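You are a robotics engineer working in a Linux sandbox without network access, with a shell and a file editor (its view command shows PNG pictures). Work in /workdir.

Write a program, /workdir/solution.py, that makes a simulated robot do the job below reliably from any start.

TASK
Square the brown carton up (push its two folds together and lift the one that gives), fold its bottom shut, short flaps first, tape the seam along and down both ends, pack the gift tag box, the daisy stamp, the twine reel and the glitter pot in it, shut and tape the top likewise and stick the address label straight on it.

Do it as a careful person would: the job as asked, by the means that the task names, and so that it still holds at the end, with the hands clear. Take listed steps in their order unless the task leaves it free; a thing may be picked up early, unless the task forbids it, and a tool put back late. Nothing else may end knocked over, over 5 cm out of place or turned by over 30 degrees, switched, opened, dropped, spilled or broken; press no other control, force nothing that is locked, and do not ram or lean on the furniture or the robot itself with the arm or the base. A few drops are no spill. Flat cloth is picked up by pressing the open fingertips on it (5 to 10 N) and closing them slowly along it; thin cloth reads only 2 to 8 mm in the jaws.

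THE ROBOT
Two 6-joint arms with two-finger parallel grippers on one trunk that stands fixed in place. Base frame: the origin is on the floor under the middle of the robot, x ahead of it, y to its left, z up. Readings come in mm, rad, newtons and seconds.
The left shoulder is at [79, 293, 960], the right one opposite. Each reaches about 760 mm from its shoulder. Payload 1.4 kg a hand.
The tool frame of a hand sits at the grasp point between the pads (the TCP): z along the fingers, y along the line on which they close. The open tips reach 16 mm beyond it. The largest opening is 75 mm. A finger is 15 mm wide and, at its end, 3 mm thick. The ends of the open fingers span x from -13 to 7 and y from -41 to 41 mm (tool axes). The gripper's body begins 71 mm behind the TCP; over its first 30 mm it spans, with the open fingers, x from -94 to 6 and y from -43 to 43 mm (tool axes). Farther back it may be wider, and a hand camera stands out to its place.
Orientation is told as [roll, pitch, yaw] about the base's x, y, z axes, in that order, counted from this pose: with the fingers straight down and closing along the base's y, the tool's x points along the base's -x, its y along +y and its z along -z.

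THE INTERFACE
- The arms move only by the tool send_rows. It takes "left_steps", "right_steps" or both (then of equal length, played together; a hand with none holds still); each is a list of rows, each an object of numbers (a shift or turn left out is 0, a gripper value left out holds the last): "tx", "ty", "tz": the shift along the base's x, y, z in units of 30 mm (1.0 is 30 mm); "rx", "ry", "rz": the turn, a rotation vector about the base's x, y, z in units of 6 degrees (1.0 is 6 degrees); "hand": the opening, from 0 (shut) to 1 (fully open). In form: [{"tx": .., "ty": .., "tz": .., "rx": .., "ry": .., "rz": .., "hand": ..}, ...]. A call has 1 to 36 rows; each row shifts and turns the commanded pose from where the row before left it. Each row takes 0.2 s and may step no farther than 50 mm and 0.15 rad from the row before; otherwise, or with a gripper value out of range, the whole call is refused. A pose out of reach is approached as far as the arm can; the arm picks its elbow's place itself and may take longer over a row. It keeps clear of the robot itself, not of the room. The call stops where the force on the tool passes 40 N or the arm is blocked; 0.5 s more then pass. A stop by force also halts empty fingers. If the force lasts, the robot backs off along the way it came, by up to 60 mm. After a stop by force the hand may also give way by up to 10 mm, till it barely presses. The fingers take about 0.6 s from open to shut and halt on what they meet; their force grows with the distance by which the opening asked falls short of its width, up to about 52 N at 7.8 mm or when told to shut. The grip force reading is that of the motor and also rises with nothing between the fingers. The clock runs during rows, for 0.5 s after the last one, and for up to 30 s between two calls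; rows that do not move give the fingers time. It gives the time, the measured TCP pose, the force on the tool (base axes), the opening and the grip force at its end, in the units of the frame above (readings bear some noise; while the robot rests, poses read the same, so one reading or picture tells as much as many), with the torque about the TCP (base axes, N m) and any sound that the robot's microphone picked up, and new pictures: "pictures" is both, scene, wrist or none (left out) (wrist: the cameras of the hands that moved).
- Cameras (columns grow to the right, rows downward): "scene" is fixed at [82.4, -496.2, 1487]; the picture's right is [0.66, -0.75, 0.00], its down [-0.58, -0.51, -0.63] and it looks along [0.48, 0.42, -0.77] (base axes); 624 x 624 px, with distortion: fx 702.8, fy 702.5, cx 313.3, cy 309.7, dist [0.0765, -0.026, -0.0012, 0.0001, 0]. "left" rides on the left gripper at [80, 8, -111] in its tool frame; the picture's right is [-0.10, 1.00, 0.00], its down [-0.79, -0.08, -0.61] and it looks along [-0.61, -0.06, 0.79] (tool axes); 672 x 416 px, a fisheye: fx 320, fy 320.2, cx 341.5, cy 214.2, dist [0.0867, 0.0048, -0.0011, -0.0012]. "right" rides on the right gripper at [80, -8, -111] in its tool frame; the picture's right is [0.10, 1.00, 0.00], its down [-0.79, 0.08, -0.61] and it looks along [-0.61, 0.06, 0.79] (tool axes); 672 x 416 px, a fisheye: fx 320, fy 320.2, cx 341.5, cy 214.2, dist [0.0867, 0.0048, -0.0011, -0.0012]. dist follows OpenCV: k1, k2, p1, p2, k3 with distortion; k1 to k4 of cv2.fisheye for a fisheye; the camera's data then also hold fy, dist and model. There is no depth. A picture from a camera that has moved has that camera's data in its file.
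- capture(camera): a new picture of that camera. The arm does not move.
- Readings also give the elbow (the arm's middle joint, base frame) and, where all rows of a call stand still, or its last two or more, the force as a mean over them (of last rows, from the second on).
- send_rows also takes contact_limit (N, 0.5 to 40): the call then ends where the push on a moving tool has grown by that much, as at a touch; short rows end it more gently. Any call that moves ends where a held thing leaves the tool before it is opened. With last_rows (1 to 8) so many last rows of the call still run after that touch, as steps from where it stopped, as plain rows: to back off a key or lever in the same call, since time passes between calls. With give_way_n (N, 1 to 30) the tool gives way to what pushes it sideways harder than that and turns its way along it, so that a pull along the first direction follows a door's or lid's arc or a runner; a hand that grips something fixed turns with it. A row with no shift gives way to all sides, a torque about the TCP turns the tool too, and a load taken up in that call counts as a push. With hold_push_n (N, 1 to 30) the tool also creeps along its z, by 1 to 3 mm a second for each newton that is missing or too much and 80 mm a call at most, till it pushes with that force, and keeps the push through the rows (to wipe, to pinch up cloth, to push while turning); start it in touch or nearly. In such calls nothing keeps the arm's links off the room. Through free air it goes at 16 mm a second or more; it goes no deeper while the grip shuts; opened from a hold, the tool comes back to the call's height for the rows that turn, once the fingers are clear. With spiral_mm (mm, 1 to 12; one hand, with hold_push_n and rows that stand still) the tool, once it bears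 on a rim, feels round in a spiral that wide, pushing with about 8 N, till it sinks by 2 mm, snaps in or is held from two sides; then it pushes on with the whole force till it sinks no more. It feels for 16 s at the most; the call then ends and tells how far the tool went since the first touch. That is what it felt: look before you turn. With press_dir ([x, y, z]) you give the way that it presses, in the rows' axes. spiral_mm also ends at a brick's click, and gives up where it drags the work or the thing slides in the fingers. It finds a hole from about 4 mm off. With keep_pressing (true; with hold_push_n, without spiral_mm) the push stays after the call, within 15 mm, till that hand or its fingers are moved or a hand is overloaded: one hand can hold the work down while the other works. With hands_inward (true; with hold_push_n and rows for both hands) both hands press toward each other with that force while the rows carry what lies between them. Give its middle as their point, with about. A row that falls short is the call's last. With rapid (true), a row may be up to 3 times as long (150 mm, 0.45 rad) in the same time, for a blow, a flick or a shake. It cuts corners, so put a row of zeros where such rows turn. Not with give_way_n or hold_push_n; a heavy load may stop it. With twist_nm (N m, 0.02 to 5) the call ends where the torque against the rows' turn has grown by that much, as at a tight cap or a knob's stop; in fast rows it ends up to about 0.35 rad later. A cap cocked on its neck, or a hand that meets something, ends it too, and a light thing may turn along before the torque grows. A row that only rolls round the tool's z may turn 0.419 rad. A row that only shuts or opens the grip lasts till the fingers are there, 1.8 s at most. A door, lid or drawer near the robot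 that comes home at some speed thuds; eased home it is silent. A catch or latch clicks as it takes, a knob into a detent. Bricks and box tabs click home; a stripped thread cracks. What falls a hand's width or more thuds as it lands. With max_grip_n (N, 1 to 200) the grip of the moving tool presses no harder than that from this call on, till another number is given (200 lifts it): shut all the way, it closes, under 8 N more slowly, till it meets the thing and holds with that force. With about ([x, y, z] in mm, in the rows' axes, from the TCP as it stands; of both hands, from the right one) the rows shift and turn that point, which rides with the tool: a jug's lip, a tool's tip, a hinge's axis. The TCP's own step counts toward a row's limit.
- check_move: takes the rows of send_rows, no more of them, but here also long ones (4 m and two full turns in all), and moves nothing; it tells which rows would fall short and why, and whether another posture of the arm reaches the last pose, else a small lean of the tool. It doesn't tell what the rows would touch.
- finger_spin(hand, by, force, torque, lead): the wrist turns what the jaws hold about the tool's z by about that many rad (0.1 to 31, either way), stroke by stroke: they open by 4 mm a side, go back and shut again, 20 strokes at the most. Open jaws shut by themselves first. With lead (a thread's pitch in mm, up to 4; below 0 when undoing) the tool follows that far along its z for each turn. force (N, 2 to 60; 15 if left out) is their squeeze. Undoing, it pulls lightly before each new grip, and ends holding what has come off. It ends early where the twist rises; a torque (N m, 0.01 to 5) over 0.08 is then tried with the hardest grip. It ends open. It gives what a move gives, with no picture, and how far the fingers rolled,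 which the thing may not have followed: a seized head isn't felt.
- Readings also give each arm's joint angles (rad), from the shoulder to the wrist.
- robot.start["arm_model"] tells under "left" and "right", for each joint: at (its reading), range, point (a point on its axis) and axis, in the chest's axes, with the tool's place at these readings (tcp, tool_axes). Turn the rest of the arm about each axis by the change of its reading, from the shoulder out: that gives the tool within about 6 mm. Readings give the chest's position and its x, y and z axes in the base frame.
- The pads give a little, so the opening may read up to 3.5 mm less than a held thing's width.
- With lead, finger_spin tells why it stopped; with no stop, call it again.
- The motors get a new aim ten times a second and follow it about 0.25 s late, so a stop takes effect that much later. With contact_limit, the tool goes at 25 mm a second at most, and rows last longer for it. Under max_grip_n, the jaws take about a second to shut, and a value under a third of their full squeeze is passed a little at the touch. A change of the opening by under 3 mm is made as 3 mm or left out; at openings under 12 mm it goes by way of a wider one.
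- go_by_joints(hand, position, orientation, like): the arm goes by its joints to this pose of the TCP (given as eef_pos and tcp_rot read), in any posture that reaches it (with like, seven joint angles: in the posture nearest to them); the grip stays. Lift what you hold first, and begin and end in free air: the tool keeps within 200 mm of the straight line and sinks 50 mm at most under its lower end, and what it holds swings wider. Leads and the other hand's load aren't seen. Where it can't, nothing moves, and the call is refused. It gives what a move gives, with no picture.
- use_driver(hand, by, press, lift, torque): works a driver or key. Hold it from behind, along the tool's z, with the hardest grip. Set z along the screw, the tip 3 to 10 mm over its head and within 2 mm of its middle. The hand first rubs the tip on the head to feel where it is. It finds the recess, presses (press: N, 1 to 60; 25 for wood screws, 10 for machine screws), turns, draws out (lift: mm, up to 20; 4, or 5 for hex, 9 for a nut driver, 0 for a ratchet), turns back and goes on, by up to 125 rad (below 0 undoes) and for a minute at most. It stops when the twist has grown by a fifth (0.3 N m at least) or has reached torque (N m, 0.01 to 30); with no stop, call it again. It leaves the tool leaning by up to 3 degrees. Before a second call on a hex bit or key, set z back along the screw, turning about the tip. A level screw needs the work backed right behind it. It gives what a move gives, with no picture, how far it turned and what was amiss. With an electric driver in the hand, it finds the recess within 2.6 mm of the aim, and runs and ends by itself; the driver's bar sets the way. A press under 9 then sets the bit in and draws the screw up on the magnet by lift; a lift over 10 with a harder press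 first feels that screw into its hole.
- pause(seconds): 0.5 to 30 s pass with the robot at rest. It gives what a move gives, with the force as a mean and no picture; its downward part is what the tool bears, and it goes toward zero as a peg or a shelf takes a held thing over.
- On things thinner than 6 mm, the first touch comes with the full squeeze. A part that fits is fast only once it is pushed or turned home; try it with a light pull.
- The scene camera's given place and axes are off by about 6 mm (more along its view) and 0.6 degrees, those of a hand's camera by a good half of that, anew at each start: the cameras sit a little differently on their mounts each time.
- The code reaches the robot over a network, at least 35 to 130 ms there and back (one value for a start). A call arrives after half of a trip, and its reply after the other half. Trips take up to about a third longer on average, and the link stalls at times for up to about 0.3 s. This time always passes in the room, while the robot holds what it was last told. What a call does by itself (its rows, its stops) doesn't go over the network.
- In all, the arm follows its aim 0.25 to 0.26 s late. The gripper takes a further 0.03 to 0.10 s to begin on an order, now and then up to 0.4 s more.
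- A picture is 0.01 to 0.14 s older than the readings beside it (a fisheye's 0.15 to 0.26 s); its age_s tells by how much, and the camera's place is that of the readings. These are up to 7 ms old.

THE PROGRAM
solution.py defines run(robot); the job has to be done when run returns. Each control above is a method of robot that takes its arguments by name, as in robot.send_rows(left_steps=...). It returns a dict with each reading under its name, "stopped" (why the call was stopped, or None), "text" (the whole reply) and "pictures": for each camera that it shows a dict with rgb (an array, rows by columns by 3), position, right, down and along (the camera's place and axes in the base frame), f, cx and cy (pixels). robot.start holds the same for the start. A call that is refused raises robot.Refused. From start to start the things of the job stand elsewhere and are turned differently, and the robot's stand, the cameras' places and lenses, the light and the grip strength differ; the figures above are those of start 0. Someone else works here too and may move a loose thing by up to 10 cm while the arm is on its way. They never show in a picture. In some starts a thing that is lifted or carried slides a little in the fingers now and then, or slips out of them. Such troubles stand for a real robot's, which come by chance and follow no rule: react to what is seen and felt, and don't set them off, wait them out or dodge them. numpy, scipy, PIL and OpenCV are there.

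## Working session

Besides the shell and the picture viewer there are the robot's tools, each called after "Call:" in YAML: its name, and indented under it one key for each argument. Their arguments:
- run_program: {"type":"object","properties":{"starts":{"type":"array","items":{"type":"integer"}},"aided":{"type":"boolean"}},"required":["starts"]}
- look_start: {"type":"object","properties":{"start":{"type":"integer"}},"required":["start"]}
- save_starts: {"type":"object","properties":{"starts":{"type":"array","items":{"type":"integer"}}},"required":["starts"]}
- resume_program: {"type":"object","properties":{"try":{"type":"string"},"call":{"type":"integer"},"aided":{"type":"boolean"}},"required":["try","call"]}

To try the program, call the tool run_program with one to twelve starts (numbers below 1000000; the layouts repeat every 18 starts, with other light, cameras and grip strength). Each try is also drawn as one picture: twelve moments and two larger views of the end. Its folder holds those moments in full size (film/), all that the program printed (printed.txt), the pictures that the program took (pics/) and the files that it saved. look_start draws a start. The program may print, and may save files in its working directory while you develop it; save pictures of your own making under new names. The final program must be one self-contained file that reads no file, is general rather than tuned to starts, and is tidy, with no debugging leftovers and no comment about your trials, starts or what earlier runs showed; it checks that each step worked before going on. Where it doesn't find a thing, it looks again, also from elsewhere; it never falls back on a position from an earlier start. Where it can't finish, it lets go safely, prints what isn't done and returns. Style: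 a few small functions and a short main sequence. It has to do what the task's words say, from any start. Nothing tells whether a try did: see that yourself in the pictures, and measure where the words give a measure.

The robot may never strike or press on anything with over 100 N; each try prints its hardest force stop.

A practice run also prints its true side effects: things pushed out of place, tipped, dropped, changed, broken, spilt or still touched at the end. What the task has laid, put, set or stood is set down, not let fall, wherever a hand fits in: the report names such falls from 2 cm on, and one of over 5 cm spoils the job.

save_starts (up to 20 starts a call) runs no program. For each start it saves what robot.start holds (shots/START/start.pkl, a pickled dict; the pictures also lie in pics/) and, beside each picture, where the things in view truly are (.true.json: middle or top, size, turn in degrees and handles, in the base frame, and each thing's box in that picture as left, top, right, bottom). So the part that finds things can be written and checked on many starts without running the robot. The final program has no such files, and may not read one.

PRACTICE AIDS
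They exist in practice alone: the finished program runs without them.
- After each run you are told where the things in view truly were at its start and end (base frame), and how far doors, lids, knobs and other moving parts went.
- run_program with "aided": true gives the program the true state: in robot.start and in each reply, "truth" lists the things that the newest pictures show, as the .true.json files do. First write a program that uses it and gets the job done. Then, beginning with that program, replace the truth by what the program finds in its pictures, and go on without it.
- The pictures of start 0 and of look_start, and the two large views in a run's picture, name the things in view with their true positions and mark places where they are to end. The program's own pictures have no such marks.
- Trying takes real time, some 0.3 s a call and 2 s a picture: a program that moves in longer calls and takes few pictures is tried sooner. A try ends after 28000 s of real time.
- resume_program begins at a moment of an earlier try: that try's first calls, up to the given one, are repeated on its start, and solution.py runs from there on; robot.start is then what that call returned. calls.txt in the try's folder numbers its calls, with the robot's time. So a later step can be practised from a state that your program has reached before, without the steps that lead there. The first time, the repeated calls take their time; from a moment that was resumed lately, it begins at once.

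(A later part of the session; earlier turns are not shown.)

```bash
cd /workdir; cat src/e_find.py src/f_a_model.py src/f_b_see.py
```

```text
# ---------------------------------------------------------------- finding things by their colours and shapes

def box(x0, x1, y0, y1):
    return vec([x0, y0], [x1, y0], [x1, y1], [x0, y1])


def disc(radius, at=(0, 0)):
    return at + radius * turn(Z, np.arange(0, 360, 10))[:, :2, 0]


def coloured(view, hues=(0, 360), saturations=(0, 1), values=(0, 1), gaps=1):
    """The pixels of a colour, with gaps of so many pixels closed."""
    h, s, v = hsv(view.rgb)
    mask = ((h - hues[0]) % 360 <= hues[1] - hues[0]) & (s >= saturations[0]) & (s <= saturations[1]) & (v >= values[0]) & (v <= values[1])
    return cv2.morphologyEx(np.uint8(mask), cv2.MORPH_CLOSE, cv2.getStructuringElement(cv2.MORPH_ELLIPSE, (int(gaps) | 1,) * 2)) > 0


def darker(view, reach):
    """The pixels that are much darker than most within so many pixels."""
    light = view.rgb.max(2)
    return light < 0.75 * cv2.medianBlur(light, 2 * int(reach / 2) + 3)


def layers_of(name, view, scale):
    """A thing as layers from the bottom up, each (the pixels of its colour if it has one, bottom, top, outline). Scale is in pixels a mm."""
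    if name == "gun":
        blue, orange = coloured(view, (195, 290), (0.1, 1), (0.12, 1)), coloured(view, (12, 45), (0.55, 1), (0.25, 1))
        return [(blue, 14, 14, box(-153, -20, -28, -4)), (orange, -24, 24, disc(54, (37, 12))), (blue, 27, 27, disc(37, (37, 12)))]
    if name == "feeder":
        return [(coloured(view, saturations=(0, 0.5), values=(0, 0.4)), -70, -5, box(-30, 82, -55, 55)), *layers_of("label", view, scale)]
    if name == "label":
        return [(coloured(view, saturations=(0, 0.2), values=(0.55, 1), gaps=12 * scale), 0, 0, box(-57, 57, -38, 38))]
    if name == "tray":
        return [(tan(view) + green(view) == 0, 6, 6, box(-90, 90, -90, 90))]
    if name == "gift tag box":
        return [(coloured(view, (165, 200), (0.22, 1), (0.12, 1), 16 * scale), 0, 28, box(-35, 35, -22.5, 22.5))]
    if name == "daisy stamp":
        return [(coloured(view, (15, 55), (0.2, 0.7), (0.36, 1)), 4, 25, box(-25, 25, -18, 18)), (coloured(view, (-60, 90), values=(0, 0.38)), 25, 25, disc(12))]
    if name == "twine reel":
        return [(coloured(view, (-25, 14), (0.45, 1), (0.1, 1)), 2, 32, disc(18.5)), (None, 33, 34, disc(22)), (darker(view, 20 * scale), 34, 34, disc(4.8))]
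    return [(coloured(view, (30, 60), (0.62, 1), (0.2, 1)), 0, 23, disc(19)), (coloured(view, (0, 360), (0, 0.25), (0, 0.4), 7 * scale), 23, 34, disc(20))]


def stamps_of(parts, size, rim):
    """Patterns for layers, each given as polygons and hiding those after it: positive inside it, negative on a rim around it."""
    ring, drawn, stamps = cv2.getStructuringElement(cv2.MORPH_ELLIPSE, (2 * rim + 1,) * 2), np.zeros((size, size), np.uint8), []
    for polygons in parts:
        above = drawn.copy()
        for polygon in polygons:
            cv2.fillPoly(drawn, [np.int32(16 * polygon)], 1, shift=4)
        shape = np.float32(drawn - above)
        inner, outer = shape - 0.7 * cv2.erode(shape, ring), cv2.dilate(shape, ring) - shape
        stamps.append((inner / (inner.sum() + 1) - outer / (outer.sum() + 1)) * np.sqrt(inner.sum()))
    return stamps


def match(view, name, guess, reach, angles, step, rim=8):
    """The pose near a guess in which a thing fits a picture best, and how well it fits where it is not hidden: 1 is perfect."""
    eye = apply(inv(guess), view.T[:3, 3])
    layers = layers_of(name, view, view.focal[0] / np.linalg.norm(eye))[::-1]
    level = layers[0][2]
    slices = [[eye[:2] + (outline @ turn(Z, angle)[:2, :2].T - eye[:2]) * ((eye[2] - level) / (eye[2] - np.linspace(bottom, top, 12)))[:, None, None]
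               for _, bottom, top, outline in layers] for angle in angles]
    size = int((max(np.abs(part).max() for parts in slices for part in parts) + rim) / step) + 1
    span = step * np.arange(-size - int(reach / step), size + int(reach / step) + 1)
    telling = [k for k, layer in enumerate(layers) if layer[0] is not None]
    charts = np.array([view.rectify((2 * layers[k][0].astype(np.float32) - 1) * view.clear, guess @ pose(level * Z), span, span) for k in telling])
    stamps = np.array([stamps_of([part / step + size for part in parts], 2 * size + 1, int(rim / step)) for parts in slices])[:, telling]
    scores = np.array([sum(cv2.matchTemplate(*pair, cv2.TM_CCORR) for pair in zip(charts, each)) / np.abs(each).sum() for each in stamps])
    scores -= np.abs(angles)[:, None, None] / 3000
    top = np.unravel_index(scores.argmax(), scores.shape)
    nearby = tuple(slice(max(i - 3, 0), i + 4) for i in top)
    k, row, column = np.array(ndimage.center_of_mass(np.maximum(scores[nearby] - scores[top] + 0.02, 0))) + [part.start for part in nearby]
    products = stamps[top[0]] * charts[:, top[1]:top[1] + 2 * size + 1, top[2]:top[2] + 2 * size + 1]
    shown = np.abs(products[-1]).sum() >= 0.25 * np.abs(stamps[top[0], -1]).sum()
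    place = guess @ flat_pose(span[size] + step * column, span[size] + step * row, np.interp(k, range(len(angles)), angles), 0)
    return place, shown * products.sum() / max(np.abs(products).sum(), 0.6 * np.abs(stamps[top[0]]).sum())


def spot(view, name, guess, reach=150):
    """Searches a picture for a thing, first widely and then finely."""
    widest = {"twine reel": 0, "glitter pot": 0, "gift tag box": 90, "daisy stamp": 90}.get(name, 40)
    place, _ = match(view, name, guess, reach, np.arange(-widest, widest + 1, 5), 2)
    return match(view, "label" if name == "feeder" else name, place, 8, np.arange(-6, 7) if widest else [0], 0.8)


def find_leaflet(view, mat):
    """The frame of the leaning leaflet, at its lower edge."""
    xs, ys = np.arange(90, 300, 2.0), np.arange(-120, 160, 5.0)
    white = view.rectify(coloured(view, saturations=(0, 0.22), values=(0.4, 1)).astype(np.float32), mat, xs, ys)
    edge = xs[np.argmax(cv2.blur(white, (5, 1)) > 0.7, axis=1)] - 3
    slope, place = stats.siegelslopes(edge, ys)
    return mat @ flat_pose(place, 0, -np.degrees(np.arctan(slope)), 0) @ pose(-10 * X, turn(Y, 42))


def find(rig, name, arm=None, reach=150):
    """Looks for a thing near where it was thought to be, with the scene camera or a hand's. Tells whether it was seen."""
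    if rig.robot is None:
        return True
    view = rig.look(arm)
    place, score = spot(view, name, rig.places[name], reach)
    noted(rig, name, view, place, score)
    if score > 0.48:
        rig.places[name] = place
    return score > 0.48


def reach_for(rig, arm, name, way_to, opening):
    """Brings the open hand over a thing, looks from there and follows it if it has been moved. Returns the way down to it."""
    rig.grip({arm: opening})
    for _ in range(4):
        place = rig.places[name]
        way = way_to(place)
        rig.travel(arm, way[0], within=2)
        rig.expect(find(rig, name, arm, 110) or find(rig, name), f"the {name} is not to be seen")
        if within(place, rig.places[name], 10, 8):
            return rig.places[name] @ inv(place) @ way
    raise Trouble(f"the {name} does not stay in one place")


def set_free(rig, arm, opening):
    """Opens the hand on a thing that it has set down, notes its place and draws back."""
    name, place = arm.load, arm.goal @ inv(arm.grip)
    arm.unload()
    rig.go({arm: [arm.goal]})
    rig.grip({arm: opening}, max_grip_n=200)
    rig.move({arm: pose(50 * Z) @ arm.goal}, speed=15, within=6)
    rig.places[name] = flat_pose(*place[:2, 3], heading(place), TABLE + (29 if name == "gun" else 2))


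def put_back(rig, arm):
    """Sets the thing in a hand down where it was taken."""
    rig.travel(arm, pose(30 * Z) @ arm.taken_at, speed=25)
    rig.move({arm: arm.taken_at}, speed=6)
    set_free(rig, arm, min(arm.width / 75 + 0.35, 1))


# ---------------------------------------------------------------- the carton

HALF = vec(78.5, 108.5, 51)
BOARD, FLAP, SLOT, TOP = 3.5, 76.0, 6.0, 53.0
PANELS = list(itertools.product(("short", "long"), (1, -1)))


class Carton:
    """The opened carton. Its frame sits in the middle: x across the seam, y along it, z to the end that is worked on."""

    def __init__(self, T, shear=0.0, folds=None):
        self.T, self.shear = T, shear
        self.folds = folds or {(kind, side, end): 0.0 for kind, side in PANELS for end in (1, -1)}

    def moved(self, T=None, shear=None):
        return Carton(self.T if T is None else T, self.shear if shear is None else shear, dict(self.folds))

    def wall(self, kind, side):
        """A wall's frame: x along it, y out of its outer face, z to the end that is worked on."""
        slant = turn(Z, self.shear)
        if kind == "short":
            return self.T @ pose(side * (HALF[1] - BOARD / 2) * Y, slant @ turn(Z, 90 - 90 * side))
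        return self.T @ pose(slant @ X * side * (HALF[0] - BOARD / 2), turn(Z, -90 * side))

    def flap(self, kind, side, angle=None, end=1):
        """A flap's frame: x along its crease, y out of its outer face, z to its free edge."""
        crease = pose((HALF[2] - 4 * (kind == "short")) * Z, turn(X, self.folds[kind, side, end] if angle is None else angle))
        return self.wall(kind, side) @ pose(R=turn(Y, 90 - 90 * end)) @ crease

    def blocks(self, but=()):
        parts = []
        for kind, side in PANELS:
            wall = vec(HALF[0], BOARD / 2, HALF[2] - 4) if kind == "short" else vec(HALF[1], BOARD / 2, HALF[2])
            parts.append(block(self.wall(kind, side), -wall, wall))
            parts += [block(self.flap(kind, side, end=end), (SLOT - wall[0], -BOARD / 2, 0), (wall[0] - SLOT, BOARD / 2, FLAP))
                      for end in (1, -1) if (kind, side, end) not in but]
        return parts


def lying(front, shear):
    """The carton on its side, given the place of the wall that lies on the mat."""
    return Carton(front @ pose(BOARD / 2 * Z, turn(Y, -90)) @ pose(turn(Z, shear) @ X * (HALF[0] - BOARD / 2)), shear)


def underside(carton):
    """The place of the wall on which a lying carton rests."""
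    return carton.T @ inv(lying(np.eye(4), carton.shear).T)


# ---------------------------------------------------------------- seeing the carton

def hidden(eye, points, blocks):
    """Whether the line from the eye to each point passes through a block."""
    found = np.zeros(len(points), bool)
    for T, half in blocks:
        start = apply(T, eye)
        ends = (np.stack([-half, half])[:, None] - start) / (apply(T, points) - start + 1e-9)
        found |= ends.min(0).max(1) < np.minimum(ends.max(0).min(1), 1)
    return found


def outline(view, blocks):
    """Points on the visible rims of blocks: each one's block, its place in that block, the way out of it, and whether only the room lies beyond."""
    eye, marks = view.T[:3, 3], []
    for k, (T, half) in enumerate(blocks):
        for axis, signs in itertools.product(np.nonzero(half > 10)[0], ((1, 1), (1, -1), (-1, 1), (-1, -1))):
            corner = np.insert(signs, axis, 0)
            if (corner * apply(T, eye) > half).sum() == 1:
                for local in corner * half + np.arange(4 - half[axis], half[axis] - 3, 7)[:, None] * np.eye(3)[axis]:
                    out = unit(np.cross(T[axis, :3], apply(inv(T), local) - eye))
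                    marks.append((k, local, out * np.sign(out @ (corner @ T[:3, :3]))))
    owners, places, outs = map(np.array, zip(*marks))
    points = on_blocks(blocks, owners, places)
    seen = ~hidden(eye, points + 0.3 * outs + 3 * unit(eye - points), blocks)
    return owners[seen], places[seen], outs[seen], ~hidden(eye, 2 * (points + 2.5 * outs) - eye, blocks)[seen]


def on_blocks(blocks, owners, places):
    frames = inv(np.array([T for T, _ in blocks], float))[owners]
    return np.einsum("nij,nj->ni", frames[:, :3, :3], places) + frames[:, :3, 3]


def varied(carton, x):
    """The carton shifted by x[0:2], turned by x[2], sheared by x[3] and with its upper flaps bent by x[4:8]."""
    middle = carton.T[:3, 3]
    slant = (turn(Z, carton.shear + x[3]) - turn(Z, carton.shear)) @ X * (HALF[0] - BOARD / 2)
    other = carton.moved(pose(middle + (*x[:2], 0), turn(Z, x[2])) @ pose(-middle) @ carton.T @ pose(slant), carton.shear + x[3])
    for (kind, side), more in zip(PANELS, x[4:]):
        other.folds[kind, side, 1] += more
    return other


def search_carton(view, carton, reach, turns, shears):
    """The carton at that place nearby where its outline parts brown from the rest best."""
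    kind = cv2.blur((2 * tan(view) - 1) * view.clear, (3, 3))
    shifts = vec(*itertools.product(np.arange(-reach, reach + 1, 6), np.arange(-reach, reach + 1, 6), [0]))
    options = []
    for turned, shear in itertools.product(turns, shears):
        blocks = varied(carton, (0, 0, turned, shear - carton.shear)).blocks()
        owners, places, outs, outer = outline(view, blocks)
        points, outs = on_blocks(blocks, owners, places)[outer][::2] + shifts[:, None], outs[outer][::2]
        scores = (view.sample(kind, points - 5 * outs) - view.sample(kind, points + 5 * outs)).mean(1) - np.linalg.norm(shifts, axis=1) / 1000
        options.append((scores.max() - abs(turned) / 300, (*shifts[scores.argmax(), :2], turned, shear - carton.shear)))
    return varied(carton, max(options)[1])


def find_edges(view, tones, carton, reach):
    """For the points of the outline that no arm hides: their blocks, places, ways out, the strongest edge near each, its weight, and which are outer ones."""
    blocks = carton.blocks()
    owners, places, outs, outer = outline(view, blocks)
    points, across = on_blocks(blocks, owners, places), np.arange(-reach - 1.5, reach + 1.6, 0.5)
    along = unit(np.cross(outs, points - view.T[:3, 3]))[:, None, None] * vec(-3, -1, 1, 3)[:, None]
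    patch = points[:, None, None] + outs[:, None, None] * across[:, None, None] + along
    colours = view.sample(tones, patch).mean(2)
    steps = np.linalg.norm(colours[:, 6:] - colours[:, :-6], axis=2)
    top = (steps * (1 - 0.5 * (across[3:-3] / reach) ** 2)).argmax(1)
    weights = np.clip(steps[np.arange(len(top)), top] / 0.3, 0, 1) * (top > 0) * (top < steps.shape[1] - 1)
    seen = view.sample(view.clear, patch).min((1, 2)) > 0.5
    return [part[seen] for part in (owners, places, outs, points + across[3:-3][top, None] * outs, weights, outer)]


def tones_of(view):
    """Brightness and two colour differences, in which an edge counts the same in light and in shade."""
    r, g, b = np.log(cv2.split(cv2.GaussianBlur(view.rgb.astype(np.float32), (0, 0), 0.7) + 12))
    return np.dstack([0.2 * (r + g + b), r - g, (r + g) / 2 - b])


def fit_carton(view, carton):
    """Fits the carton to the edges in a picture. Returns it, and how much of its outline was found and how much was missed."""
    x, tones = np.zeros(8), tones_of(view)
    spread = vec(20, 20, 10, 4, *[6 if carton.folds[kind, side, 1] < 70 else 0.01 for kind, side in PANELS])
    for reach in (9, 7, 5, 3, 3):
        owners, places, outs, found, weights, outer = find_edges(view, tones, varied(carton, x), reach)

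        def misses(x):
            return np.r_[weights * (0.6 + 0.4 * outer) * ((on_blocks(varied(carton, x).blocks(), owners, places) - found) * outs).sum(1), 2 * x / spread]

        fit = least_squares(misses, x, lambda x: np.column_stack([misses(x + 0.2 * e) for e in np.eye(8)]) / 0.2 - misses(x)[:, None] / 0.2,
                            loss="soft_l1", f_scale=0.7, x_scale=spread, max_nfev=6)
        x = fit.x
    good = (np.abs(fit.fun[:-8]) < 1.5 * weights) & (weights > 0.25)
    return varied(carton, x), good[outer].sum(), (~good)[outer].sum()


def flap_angle(view, carton, kind, side):
    """The angle of an upper flap at which the carton's edges show best."""
    tones, options = tones_of(view), []
    for angle in range(-12, 136, 3):
        trial = carton.moved()
        trial.folds[kind, side, 1] = angle
        options.append(((find_edges(view, tones, trial, 2.5)[4] - 0.3).sum() - abs(angle - carton.folds[kind, side, 1]) / 15, angle))
    return max(options)[1]


def sight_carton(view, carton, shears=None):
    """The carton as a picture shows it, sought first where it was and then all around. None, if it does not show well."""
    for reach, turns in ((18, (-6, 0, 6)), (114, range(-36, 37, 6))):
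        fitted, found, missed = fit_carton(view, search_carton(view, carton, reach, turns, shears or [carton.shear]))
        note("  fit", reach, found, missed)
        if found > 50 + 2.5 * missed:
            return carton.moved(fitted.T, fitted.shear)
    return None


def locate(rig, flaps=(), shears=None):
    """Measures where the carton is, and how these flaps stand. If an arm is in the way, the free hands go aside first."""
    if rig.robot is None:
        return
    for aside in (False, True):
        rig.rest(*[arm for arm in rig.arms if aside and arm.taken_at is None])
        view = rig.look()
        seen = sight_carton(view, rig.carton, shears)
        if seen and (aside or view.sample(view.clear, apply(seen.T, HALF * vec(*itertools.product((-1, 0, 1), repeat=3)))[None]).mean() > 0.6 + 0.2 * bool(flaps)):
            break
    rig.expect(seen, "the carton is not to be seen as it should stand")
    for kind, side in flaps:
        seen.folds[kind, side, 1] = flap_angle(view, seen, kind, side)
    located(rig, view, seen)
    vars(rig.carton).update(vars(seen))


def glance(rig):
    """Measures the carton without moving an arm, if enough of it shows."""
    view = rig.robot and rig.look()
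    seen = view and sight_carton(view, rig.carton)
    if seen:
        located(rig, view, seen)
        vars(rig.carton).update(vars(seen))


def approach(rig, plans, within_mm=2):
    """Takes hands to the first poses of their plans, and makes sure that the carton has not been moved meanwhile."""
    for arm, plan in plans.items():
        rig.travel(arm, plan[0], within=within_mm)
    seen = rig.robot and sight_carton(rig.look(), rig.carton)
    note("approach", seen and gap(seen.T, rig.carton.T))
    rig.expect(not seen or within(seen.T, rig.carton.T, 12, 6), "the carton was moved")
```

```bash
cd /workdir; cat src/f_c_fold.py
```

```text
# ---------------------------------------------------------------- working the carton

def drag_flat(rig, goal):
    """Presses open fingertips on the flat carton and draws it to a place."""
    carton = rig.carton
    yaws, leans = vec(*itertools.product(range(0, 360, 15), range(0, 51, 10))).T
    fronts = slide(underside(carton), goal, (0, 0, 0.25, 0.5, 0.75, 1, 1))
    paths = fronts @ touch(vec([0, -75, 60], *[[0, -75, 7]] * 5, [0, -75, 60]), Z, (turn(Z, yaws) @ turn(Y, leans) @ DOWN)[:, None])[0]
    arm, plan = rig.either({arm: best(arm, paths, rig.fixtures(), 1, leans / 10 + weakness(arm, paths[:, 1], 12)) for arm in rig.arms})
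    rig.grip({arm: 1})
    approach(rig, {arm: plan})
    rig.move({arm: plan[1]}, speed=10)
    rig.work({arm: [(T, -12 * Z) for T in plan[1:-1]]}, most=5)
    arm.accept()
    rig.move({arm: pose(50 * Z) @ arm.goal}, speed=15)
    carton.T = lying(goal, carton.shear).T


def plan_opening(rig, angles):
    """The ways of a hand at each fold as the carton opens by these angles, and the places of the wall that stays on the mat."""
    (left, right), front = rig.arms, underside(rig.carton)
    late = np.interp(np.maximum.accumulate(angles), (47, 97), (0, 1))
    fronts = front @ pose(-60 * late[:, None] * Y)
    folds = (fronts @ pose((0, -105, BOARD), turn(X, -angles)) @ pose(-153.5 * Y))[:, :3, 3]
    tips = folds - np.r_[16, 14, np.full(11, 8), 20, 35][:, None] * front[:3, 1] + np.r_[45, np.interp(angles[1:], (2, 60), (-6, -10))][:, None] * Z
    leans, yaws, more, overs = vec(*itertools.product(range(-20, 61, 5), range(-30, 31, 10), (0, 15), (10, 18))).T[..., None]
    paths = tip_at(tips, front[:3, :3] @ turn(Y, -leans - more * late) @ turn(X, -overs) @ facing(-Z, Y) @ turn(Z, yaws))
    costs = (np.abs(leans) + np.abs(yaws) + more)[:, 0] / 5 + 2 * weakness(right, paths[:, 4], 25, front[:3, 1])
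    plans = {right: rig.choose(right, paths, [], 0, costs)}
    stops = (fronts @ pose(vec([0, 118, 55], [0, 113, 4], *[[0, 106, 15 * (share > 0)] for share in late[2:]])))[:, :3, 3]
    leans, unders, yaws = vec(*itertools.product(range(5, 51, 5), range(15, 41, 5), range(-45, 46, 15))).T[..., None]
    paths = tip_at(stops, front[:3, :3] @ turn(X, -18 * late) @ turn(Y, -leans) @ turn(X, -unders) @ facing(-Z, -X) @ turn(Z, yaws))
    costs = (np.abs(leans - 15) + 2 * np.abs(unders - 30) + np.abs(yaws))[:, 0] / 5 + 2 * weakness(left, paths[:, 4], 22, front[:3, 1])
    plans[left] = rig.choose(left, paths, lying(fronts, angles - 90).blocks(), 0, costs)
    return plans, fronts


def open_up(rig):
    """Pushes the two folds of the flat carton together and raises the one that gives."""
    angles = vec(2, 2, 2, 3, 5, 12, 24, 35, 48, 62, 78, 97, 70, 45, 25)
    (left, right), (plans, fronts) = rig.arms, plan_opening(rig, angles)
    inward = fronts[0, :3, 1]
    most = min(arm.strength(arm.joints(plans[arm][4])[0], inward) + 4 * (arm is left) for arm in rig.arms)
    note("strength", *[arm.strength(arm.joints(plans[arm][4])[0], inward).round() for arm in rig.arms])
    rig.adopt(right, 0, (most - 18.5) / 2, None)
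    pushes = np.minimum(vec(0, 0, 4, 14, 25, 25, 21, 12, 6, 3, 2, 2, 0, 0, 0), most)[:, None]
    forces = {right: pushes * (fronts[0, :3, :3] @ turn(X, -angles / 3) @ Y), left: -(0.9 * pushes + 1) * inward - 7 * (pushes > 5) * Z - 7 * (pushes == 4) * Z}

    def advance(steps, speed):
        rig.go({arm: list(zip(plans[arm][steps], forces[arm][steps])) for arm in rig.arms}, speed)
        brief(rig, "open", left.force, right.force, "%.1f" % np.linalg.norm(apply(left.now(), TIP) - apply(right.now(), TIP)))
        return np.linalg.norm(apply(left.now(), TIP) - apply(right.now(), TIP))

    rig.grip({left: 0, right: 0})
    approach(rig, plans, None)
    rig.move({arm: plans[arm][1] for arm in rig.arms}, speed=15, within=1.5)
    rig.go({left: [(plans[left][2], forces[left][2])]}, speed=5)
    advance([2, 3], 4)
    for _ in range(3):
        opened = advance([4] * 15, 4) - advance([5] * 8 + [6], 4) > 4
        if opened:
            break
    for steps, speed in (([7, 8], 4), ([9, 10, 11], 6), ([12, 13, 14], 15)) if opened else (([4, 3, 2, 1], 6),):
        advance(steps, speed)
    rig.move({arm: pose(40 * Z - 25 * arm.sign * inward) @ arm.goal for arm in rig.arms})
    rig.expect(opened, "the carton's folds did not give")
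    rig.carton = lying(fronts[-1], -50)


def stand_up(rig, goal):
    """Takes the lying carton by its upper flap, draws its far lower edge to the goal while raising it, and rolls it upright over that edge."""
    carton = rig.carton
    edge = pose((inv(carton.T) @ carton.flap("long", -1, end=-1) @ pose(FLAP * Z * (carton.folds["long", -1, -1] < 45)))[:3, 3])
    tilts, lifts = vec(0, 0, 0, 12, 25, 38, 50, 61, 72, 72, 81, 90, 90, 90), vec(0, 0, 0, 0, 0, 3, 7, 10, 12, 0, 0, 0, 0, 0)
    start = carton.T @ edge @ pose(R=turn(Y, 90))
    stages = carton.moved(pose(lifts[:, None] * Z) @ slide(start, goal @ edge, np.minimum(tilts / 72, 1)) @ pose(R=turn(Y, tilts - 90)) @ inv(edge))
    paths, costs = [], []
    for first, last, along, yaw, roll in itertools.product((-15, -25, -35, -45), (-4, 4, 12), (-40, 0, 40), range(-50, 51, 10), (0, 180)):
        flaps = stages.flap("long", 1, np.interp(tilts, (0, 72, 90), (first, -6, last)))
        flaps[:3] = pose(vec([-45, 0, 8], [-10, 0, -0.5 * abs(first)], [0, 0, 0]) @ start[:3, :3].T) @ flaps[:3]
        flaps[-1] = flaps[-1] @ pose((0, 0, 55))
        paths.append(flaps @ pose((along, 0, 42), turn(Y, yaw) @ turn(X, 180) @ turn(Z, roll)))
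        costs.append((abs(first) + last + abs(along) / 2 + abs(yaw) / 2) / 12)
    blocks, openings = rig.fixtures(*stages.blocks(but=[("long", 1, 1)])), np.r_[0.8, 0.8, np.zeros(10), 0.6, 0.6]
    arm, plan = rig.either({arm: best(arm, np.array(paths), blocks, openings, np.array(costs)) for arm in rig.arms})
    rig.rest(rig.other(arm))
    pinch(rig, {arm: plan}, 0.8, 3)
    rig.go({arm: plan[3:9]}, speed=12)
    brief(rig, "raised", arm.lag()[0])
    rig.go({arm: [(T, -2 * Z) for T in plan[9:-1]]}, speed=10)
    brief(rig, "stood", arm.lag()[0])
    carton.T = goal
    release(rig, {arm: plan[-1]}, 0.6)


def pinches(rig, arm, stages, kind, side):
    """A plan to take an upright flap from above, to keep hold of it through the carton's stages, and to let go."""
    paths, costs = [], []
    middle = 0 if kind == "short" else side * arm.sign * 55
    bends = (0, -7, -14) if np.any(np.greater(stages.shear, 20)) else (0,)
    for bend, height, along, yaw, roll in itertools.product(bends, (52, 62), (-30, -15, 0, 15, 30), range(-60, 61, 10), (0, 180)):
        grips = stages.flap(kind, side, bend * np.clip(stages.shear / 40, 0, 1)) @ pose((middle + along, 0, height), turn(Y, yaw) @ turn(X, 180) @ turn(Z, roll))
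        grips[[0, -1]] = lifted(grips[[0, -1]])
        paths.append(grips)
        costs.append((abs(along) + abs(yaw) / 2 - 2 * bend + height) / 12)
    openings = np.r_[0.5, 0.5, np.zeros(len(grips) - 4), 0.5, 0.5]
    return best(arm, np.array(paths), rig.fixtures(*stages.blocks(but=[(kind, side, 1)])), openings, np.array(costs))


def pinch(rig, plans, opening=0.5, steps=2):
    """Takes hold of flaps as the first poses of each hand's plan tell."""
    rig.grip({arm: opening for arm in plans})
    approach(rig, plans)
    rig.go({arm: plan[1:steps] for arm, plan in plans.items()}, speed=10)
    rig.grip({arm: 0 for arm in plans}, rows=5)
    note("pinched", [arm.width for arm in plans])
    rig.expect(all(1 < arm.width < 8 for arm in plans), "the fingers missed the flap")
    for arm in plans:
        arm.taken_at = arm.goal


def release(rig, goals, opening=0.5):
    """Ends all pushing, opens the hands and takes them to these poses."""
    rig.go({arm: [arm.goal] for arm in goals})
    for arm in goals:
        arm.unload()
    rig.grip({arm: opening for arm in goals})
    rig.move(goals, speed=15, within=6)


def square(rig, spot, over=57):
    """Takes both short flaps, bends the carton past square so that it stays square, and sets it on the spot."""
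    carton = rig.carton
    shears = np.r_[[carton.shear] * 2, np.linspace(carton.shear, over, 7), over / 2, 0, 0, 0]
    places = slide(carton.T @ pose(R=turn(Z, carton.shear / 2)), spot, np.r_[0, 0, 0, 0.4, 0.8, np.ones(8)]) @ pose(R=turn(Z, -shears / 2))
    places[:, 2, 3] += np.r_[0, 0, np.full(9, 10), -3, -3]
    plans = {arm: rig.adopt(arm, *pinches(rig, arm, carton.moved(places, shears), "short", -arm.sign)) for arm in rig.arms}
    pinch(rig, plans)
    rig.go({arm: plan[2:9] for arm, plan in plans.items()}, speed=12)
    rig.go({arm: plan[9:-1] for arm, plan in plans.items()}, speed=12)
    carton.T, carton.shear = spot, 0.0
    release(rig, {arm: plan[-1] for arm, plan in plans.items()})


def hold(rig, arms, flaps, spot):
    """The one of these hands that does it best pinches one of these flaps. Returns it, and its way to draw the carton to the spot."""
    stages = rig.carton.moved(slide(rig.carton.T, spot, (0, 0, 0.25, 0.5, 0.75, 1, 1)))
    arm, plan = rig.either({arm: max([pinches(rig, arm, stages, *flap) for flap in flaps], key=lambda plan: plan[0]) for arm in arms})
    rig.rest(rig.other(arm))
    pinch(rig, {arm: plan})
    return arm, plan


def shift(rig, spot):
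    """Draws the carton to a spot by one of its upright flaps."""
    if not within(rig.carton.T, spot, 12, 4):
        arm, plan = hold(rig, rig.arms, [flap for flap in PANELS if rig.carton.folds[(*flap, 1)] < 20], spot)
        rig.go({arm: plan[2:-1]}, speed=12)
        rig.work({arm: [(plan[-2], np.zeros(3))]}, most=2)
        rig.carton.T = spot
        release(rig, {arm: plan[-1]})


def sweep(rig, arm, kind, side, angles, things, radius=58):
    """The best way for shut fingers to come to a flap, to sweep it through these angles and to draw back."""
    frames, options = rig.carton.flap(kind, side, angles), []
    stages = rig.carton.moved()
    stages.folds[kind, side, 1] = angles + 2
    for along in (0, -20, 20) if kind == "short" else (0,):
        points = (frames @ pose(vec([along, 20, radius + 15], *[[along, 2, radius]] * (len(angles) - 2), [along, 22, radius])))[:, :3, 3]
        poses, slopes = touch(points, frames[:, :3, 1], DOWNWARD[:, None])
        rises = -DOWNWARD[..., 2] @ frames[:, :3, 2].T
        poses[..., :3, 3] += (np.maximum(-slopes, 0) * (FLAP - radius) / np.maximum(rises, 0.3))[..., None] * frames[:, :3, 1]
        costs = abs(along) / 100 + 12 * np.maximum(np.interp(angles, (40, 80), (0.25, 0.1)) - slopes, 0)
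        options.append(smoothest(arm, poses, rig.fixtures(*stages.blocks(), *things), 0, costs))
        if options[-1][1] > 2:
            break
    return rig.adopt(arm, *max(options, key=lambda option: option[0]))


def bend(rig, kind, side):
    """Pinches a flap, bends it part of the way down and lets its crease set."""
    carton, first = rig.carton, rig.carton.folds[kind, side, 1]
    angles, folded = vec(first, first, 20, 40, 56, 32, 32), carton.moved()
    folded.folds[kind, side, 1] = angles
    places = list(itertools.product(range(-60, 61, 30) if kind == "long" else range(-40, 41, 20), range(-50, 51, 10)))
    places += [(end * 92, end * yaw) for end in (1, -1) for yaw in range(0, 91, 10) if kind == "long"]
    grips = np.array([pose((along, 0, 61), turn(Y, yaw) @ turn(X, 180) @ turn(Z, roll)) for along, yaw in places for roll in (0, 180)])
    paths = carton.flap(kind, side, angles) @ grips[:, None] @ pose(-np.r_[45, np.zeros(5), 45][:, None] * Z)
    blocks = rig.fixtures(*folded.blocks(but=[(kind, side, 1)]))
    costs = np.abs(grips[:, 0, 3]) / 10 * (kind == "short")
    arm, plan = rig.either({arm: best(arm, paths, blocks, np.r_[0.45, 0.45, 0, 0, 0, 0.35, 0.35], costs) for arm in rig.arms})
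    rig.rest(rig.other(arm))
    pinch(rig, {arm: plan}, 0.45)
    arm.point = apply(inv(plan[1]) @ carton.flap(kind, side), (0, 0, 0))
    rig.go({arm: [(T, -6 * Z) for T in plan[1:5]]}, speed=12)
    rig.wait(6)
    snap(rig, "bent")
    rig.go({arm: [(plan[5], -4 * Z)]}, speed=12)
    carton.folds[kind, side, 1] = 32
    release(rig, {arm: plan[-1]}, 0.35)


def fold_short(rig, side):
    """Sweeps a short flap down into the carton and lets its crease set, while the other hand holds the carton."""
    carton, arm, other = rig.carton, rig.arms[side < 0], rig.arms[side > 0]
    _, holding = hold(rig, [other], [("short", -side)] if carton.folds["short", -side, 1] < 20 else [("long", 1), ("long", -1)], carton.T)
    first = carton.folds["short", side, 1]
    angles = np.r_[first, np.linspace(first, 150, 10 - int(first // 15)), 112, 90]
    plan = sweep(rig, arm, "short", side, angles, arm_blocks(other))
    rig.grip({arm: 0})
    rig.travel(arm, plan[0], within=2)
    pushes = -carton.flap("short", side, angles)[:, :3, 1] * np.interp(angles - first, (0, 15 + first, 90), (0, 3.5, 4.5))[:, None]
    backing = 2 * carton.wall("short", side)[:3, 1] * (first < 20) - pushes * (1, 1, 0) - 13 * Z
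    rig.work({arm: list(zip(plan, pushes))[1:-2], other: [(other.goal, push) for push in backing[1:-2]]}, within=7, helper=other)
    rig.wait(5)
    snap(rig, "folded")
    rig.go({arm: plan[-2:], other: [other.goal] * 2}, speed=12)
    carton.folds["short", side, 1] = 88
    rig.rest(arm)
    release(rig, {other: holding[-1]})


def press_long(rig):
    """Presses both long flaps down together, a hand on each, so that the carton stays where it is, and lets their creases set."""
    carton, paths = rig.carton, {}
    rig.grip({arm: 0 for arm in rig.arms})
    for arm in rig.arms:
        first = carton.folds["long", -arm.sign, 1]
        angles = np.r_[first - 4, np.linspace(first - 2, 90, 5), 70, 52]
        plan = sweep(rig, arm, "long", -arm.sign, angles, [block(carton.T, (0, -400, TOP + 15), (400 * arm.sign, 400, 600))])
        approach(rig, {arm: plan})
        paths[arm] = list(zip(plan, -carton.flap("long", -arm.sign, angles)[:, :3, 1] * (0.6, 0.6, 1) * vec(0, 0, 3, 6, 8, 10, 0, 0)[:, None]))
    rig.work({arm: path[1:-2] for arm, path in paths.items()}, most=3)
    rig.wait(6)
    snap(rig, "pressed")
    rig.go({arm: path[-2:] for arm, path in paths.items()}, speed=12)
    carton.folds["long", 1, 1] = carton.folds["long", -1, 1] = 52
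    rig.rest(*rig.arms)


def press_top(rig, arm, places, press, things):
    """Presses shut fingertips on the taped top, at one of the places (x, y, cost) where they are clear of these things."""
    axes = ORIENTATIONS[touch(Z, Z, ORIENTATIONS)[1] > 0.3]
    points = places[:, None, None] * (1, 1, 0) + (TOP + vec(35, 0))[:, None] * Z
    paths = touch(apply(rig.carton.T, points), Z, axes[:, None])[0].reshape(-1, 2, 4, 4)
    plan = rig.choose(arm, paths, things + rig.carton.blocks(), 0, np.repeat(places[:, 2], len(axes)) + weakness(arm, paths[:, -1], press))
    rig.grip({arm: 0})
    rig.travel(arm, plan[0], within=2)
    rig.go({arm: [plan[1], (plan[1], -press * Z)]}, speed=10)


def lift_off(rig, arm):
    rig.go({arm: [arm.goal, pose(45 * Z) @ arm.goal]}, speed=15)
    rig.rest(arm)


def tip_over(rig, spot):
    """Takes the carton between two fingertips and tips it on to its right side. The right hand lets it down and slips out."""
    (left, right), carton = rig.arms, rig.carton
    tilts = vec(0, 0, 0, 0, 10, 20, 30, 40, 50, 60, 70, 76, 82, 87, 90, 90)
    levels = slide(carton.T, spot, np.minimum(tilts / 60, 1))
    frames = levels @ pose(R=turn(Y, -tilts))
    frames[:, 2, 3] = TABLE + (HALF[2] + FLAP) * np.cos(np.radians(tilts)) + HALF[0] * np.sin(np.radians(tilts))
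    stages, normals = carton.moved(frames), frames[:, :3, 0]
    outs, squeezes = HALF[0] + np.r_[30, 6, np.zeros(13), 30], np.r_[0, 0, 0, np.full(7, 6), 5, 4, 4, 4, 4, 0]
    points = frames[:, :3, 3] + 18 * frames[:, :3, 2]
    tips = points - (outs + 3)[:, None] * normals
    tips[-5:] = (frames[-5:] @ pose((-HALF[0], 0, TOP)))[:, :3, 3] + vec(32, 30, 12, -15, -40)[:, None] * spot[:3, 0]
    tips[-5:, 2] = TABLE + vec(24, 7, 6, 6, 15)
    paths, costs = [], []
    for first, least, yaw, side in itertools.product((10, 20, 30), (8, 13, 18), range(-50, 51, 10), (1, -1)):
        dips = np.interp(tilts, (20, 60, 70, 76, 82), (first, least, least, 22, 32))
        paths.append(tip_at(tips, levels[:, :3, :3] @ turn(Z, yaw) @ turn(Y, dips) @ facing(X, side * Y)))
        costs.append(abs(yaw) / 15 + first / 20 + least / 2)
    plans = {right: rig.choose(right, np.array(paths), carton.moved(np.concatenate([frames[:9], pose(999 * Z) @ frames[9:]])).blocks(), 0, np.array(costs))}
    poses, slopes = touch(points + outs[:, None] * normals, normals, DOWNWARD[:, None])
    plans[left] = rig.adopt(left, *smoothest(left, poses, rig.fixtures(*stages.blocks()), 0, 10 * np.maximum(0.2 - slopes, 0), 3))
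    rig.grip({left: 0, right: 0})
    approach(rig, plans)
    rig.move({arm: plan[1] for arm, plan in plans.items()}, speed=12, within=2)
    forces = {left: -squeezes[:, None] * normals, right: (squeezes * np.interp(tilts, (70, 82), (1, 0)))[:, None] * normals}
    for k in range(2, len(tilts)):
        rig.go({arm: [(plan[k], forces[arm][k])] for arm, plan in plans.items()}, speed=10)
        brief(rig, tilts[k], *[arm.lag()[0] for arm in rig.arms])
    carton.T = frames[-1] @ pose(R=turn(X, 180))
    carton.folds = {(kind, side, -end): angle for (kind, side, end), angle in carton.folds.items()}
    rig.rest(right, left)
```

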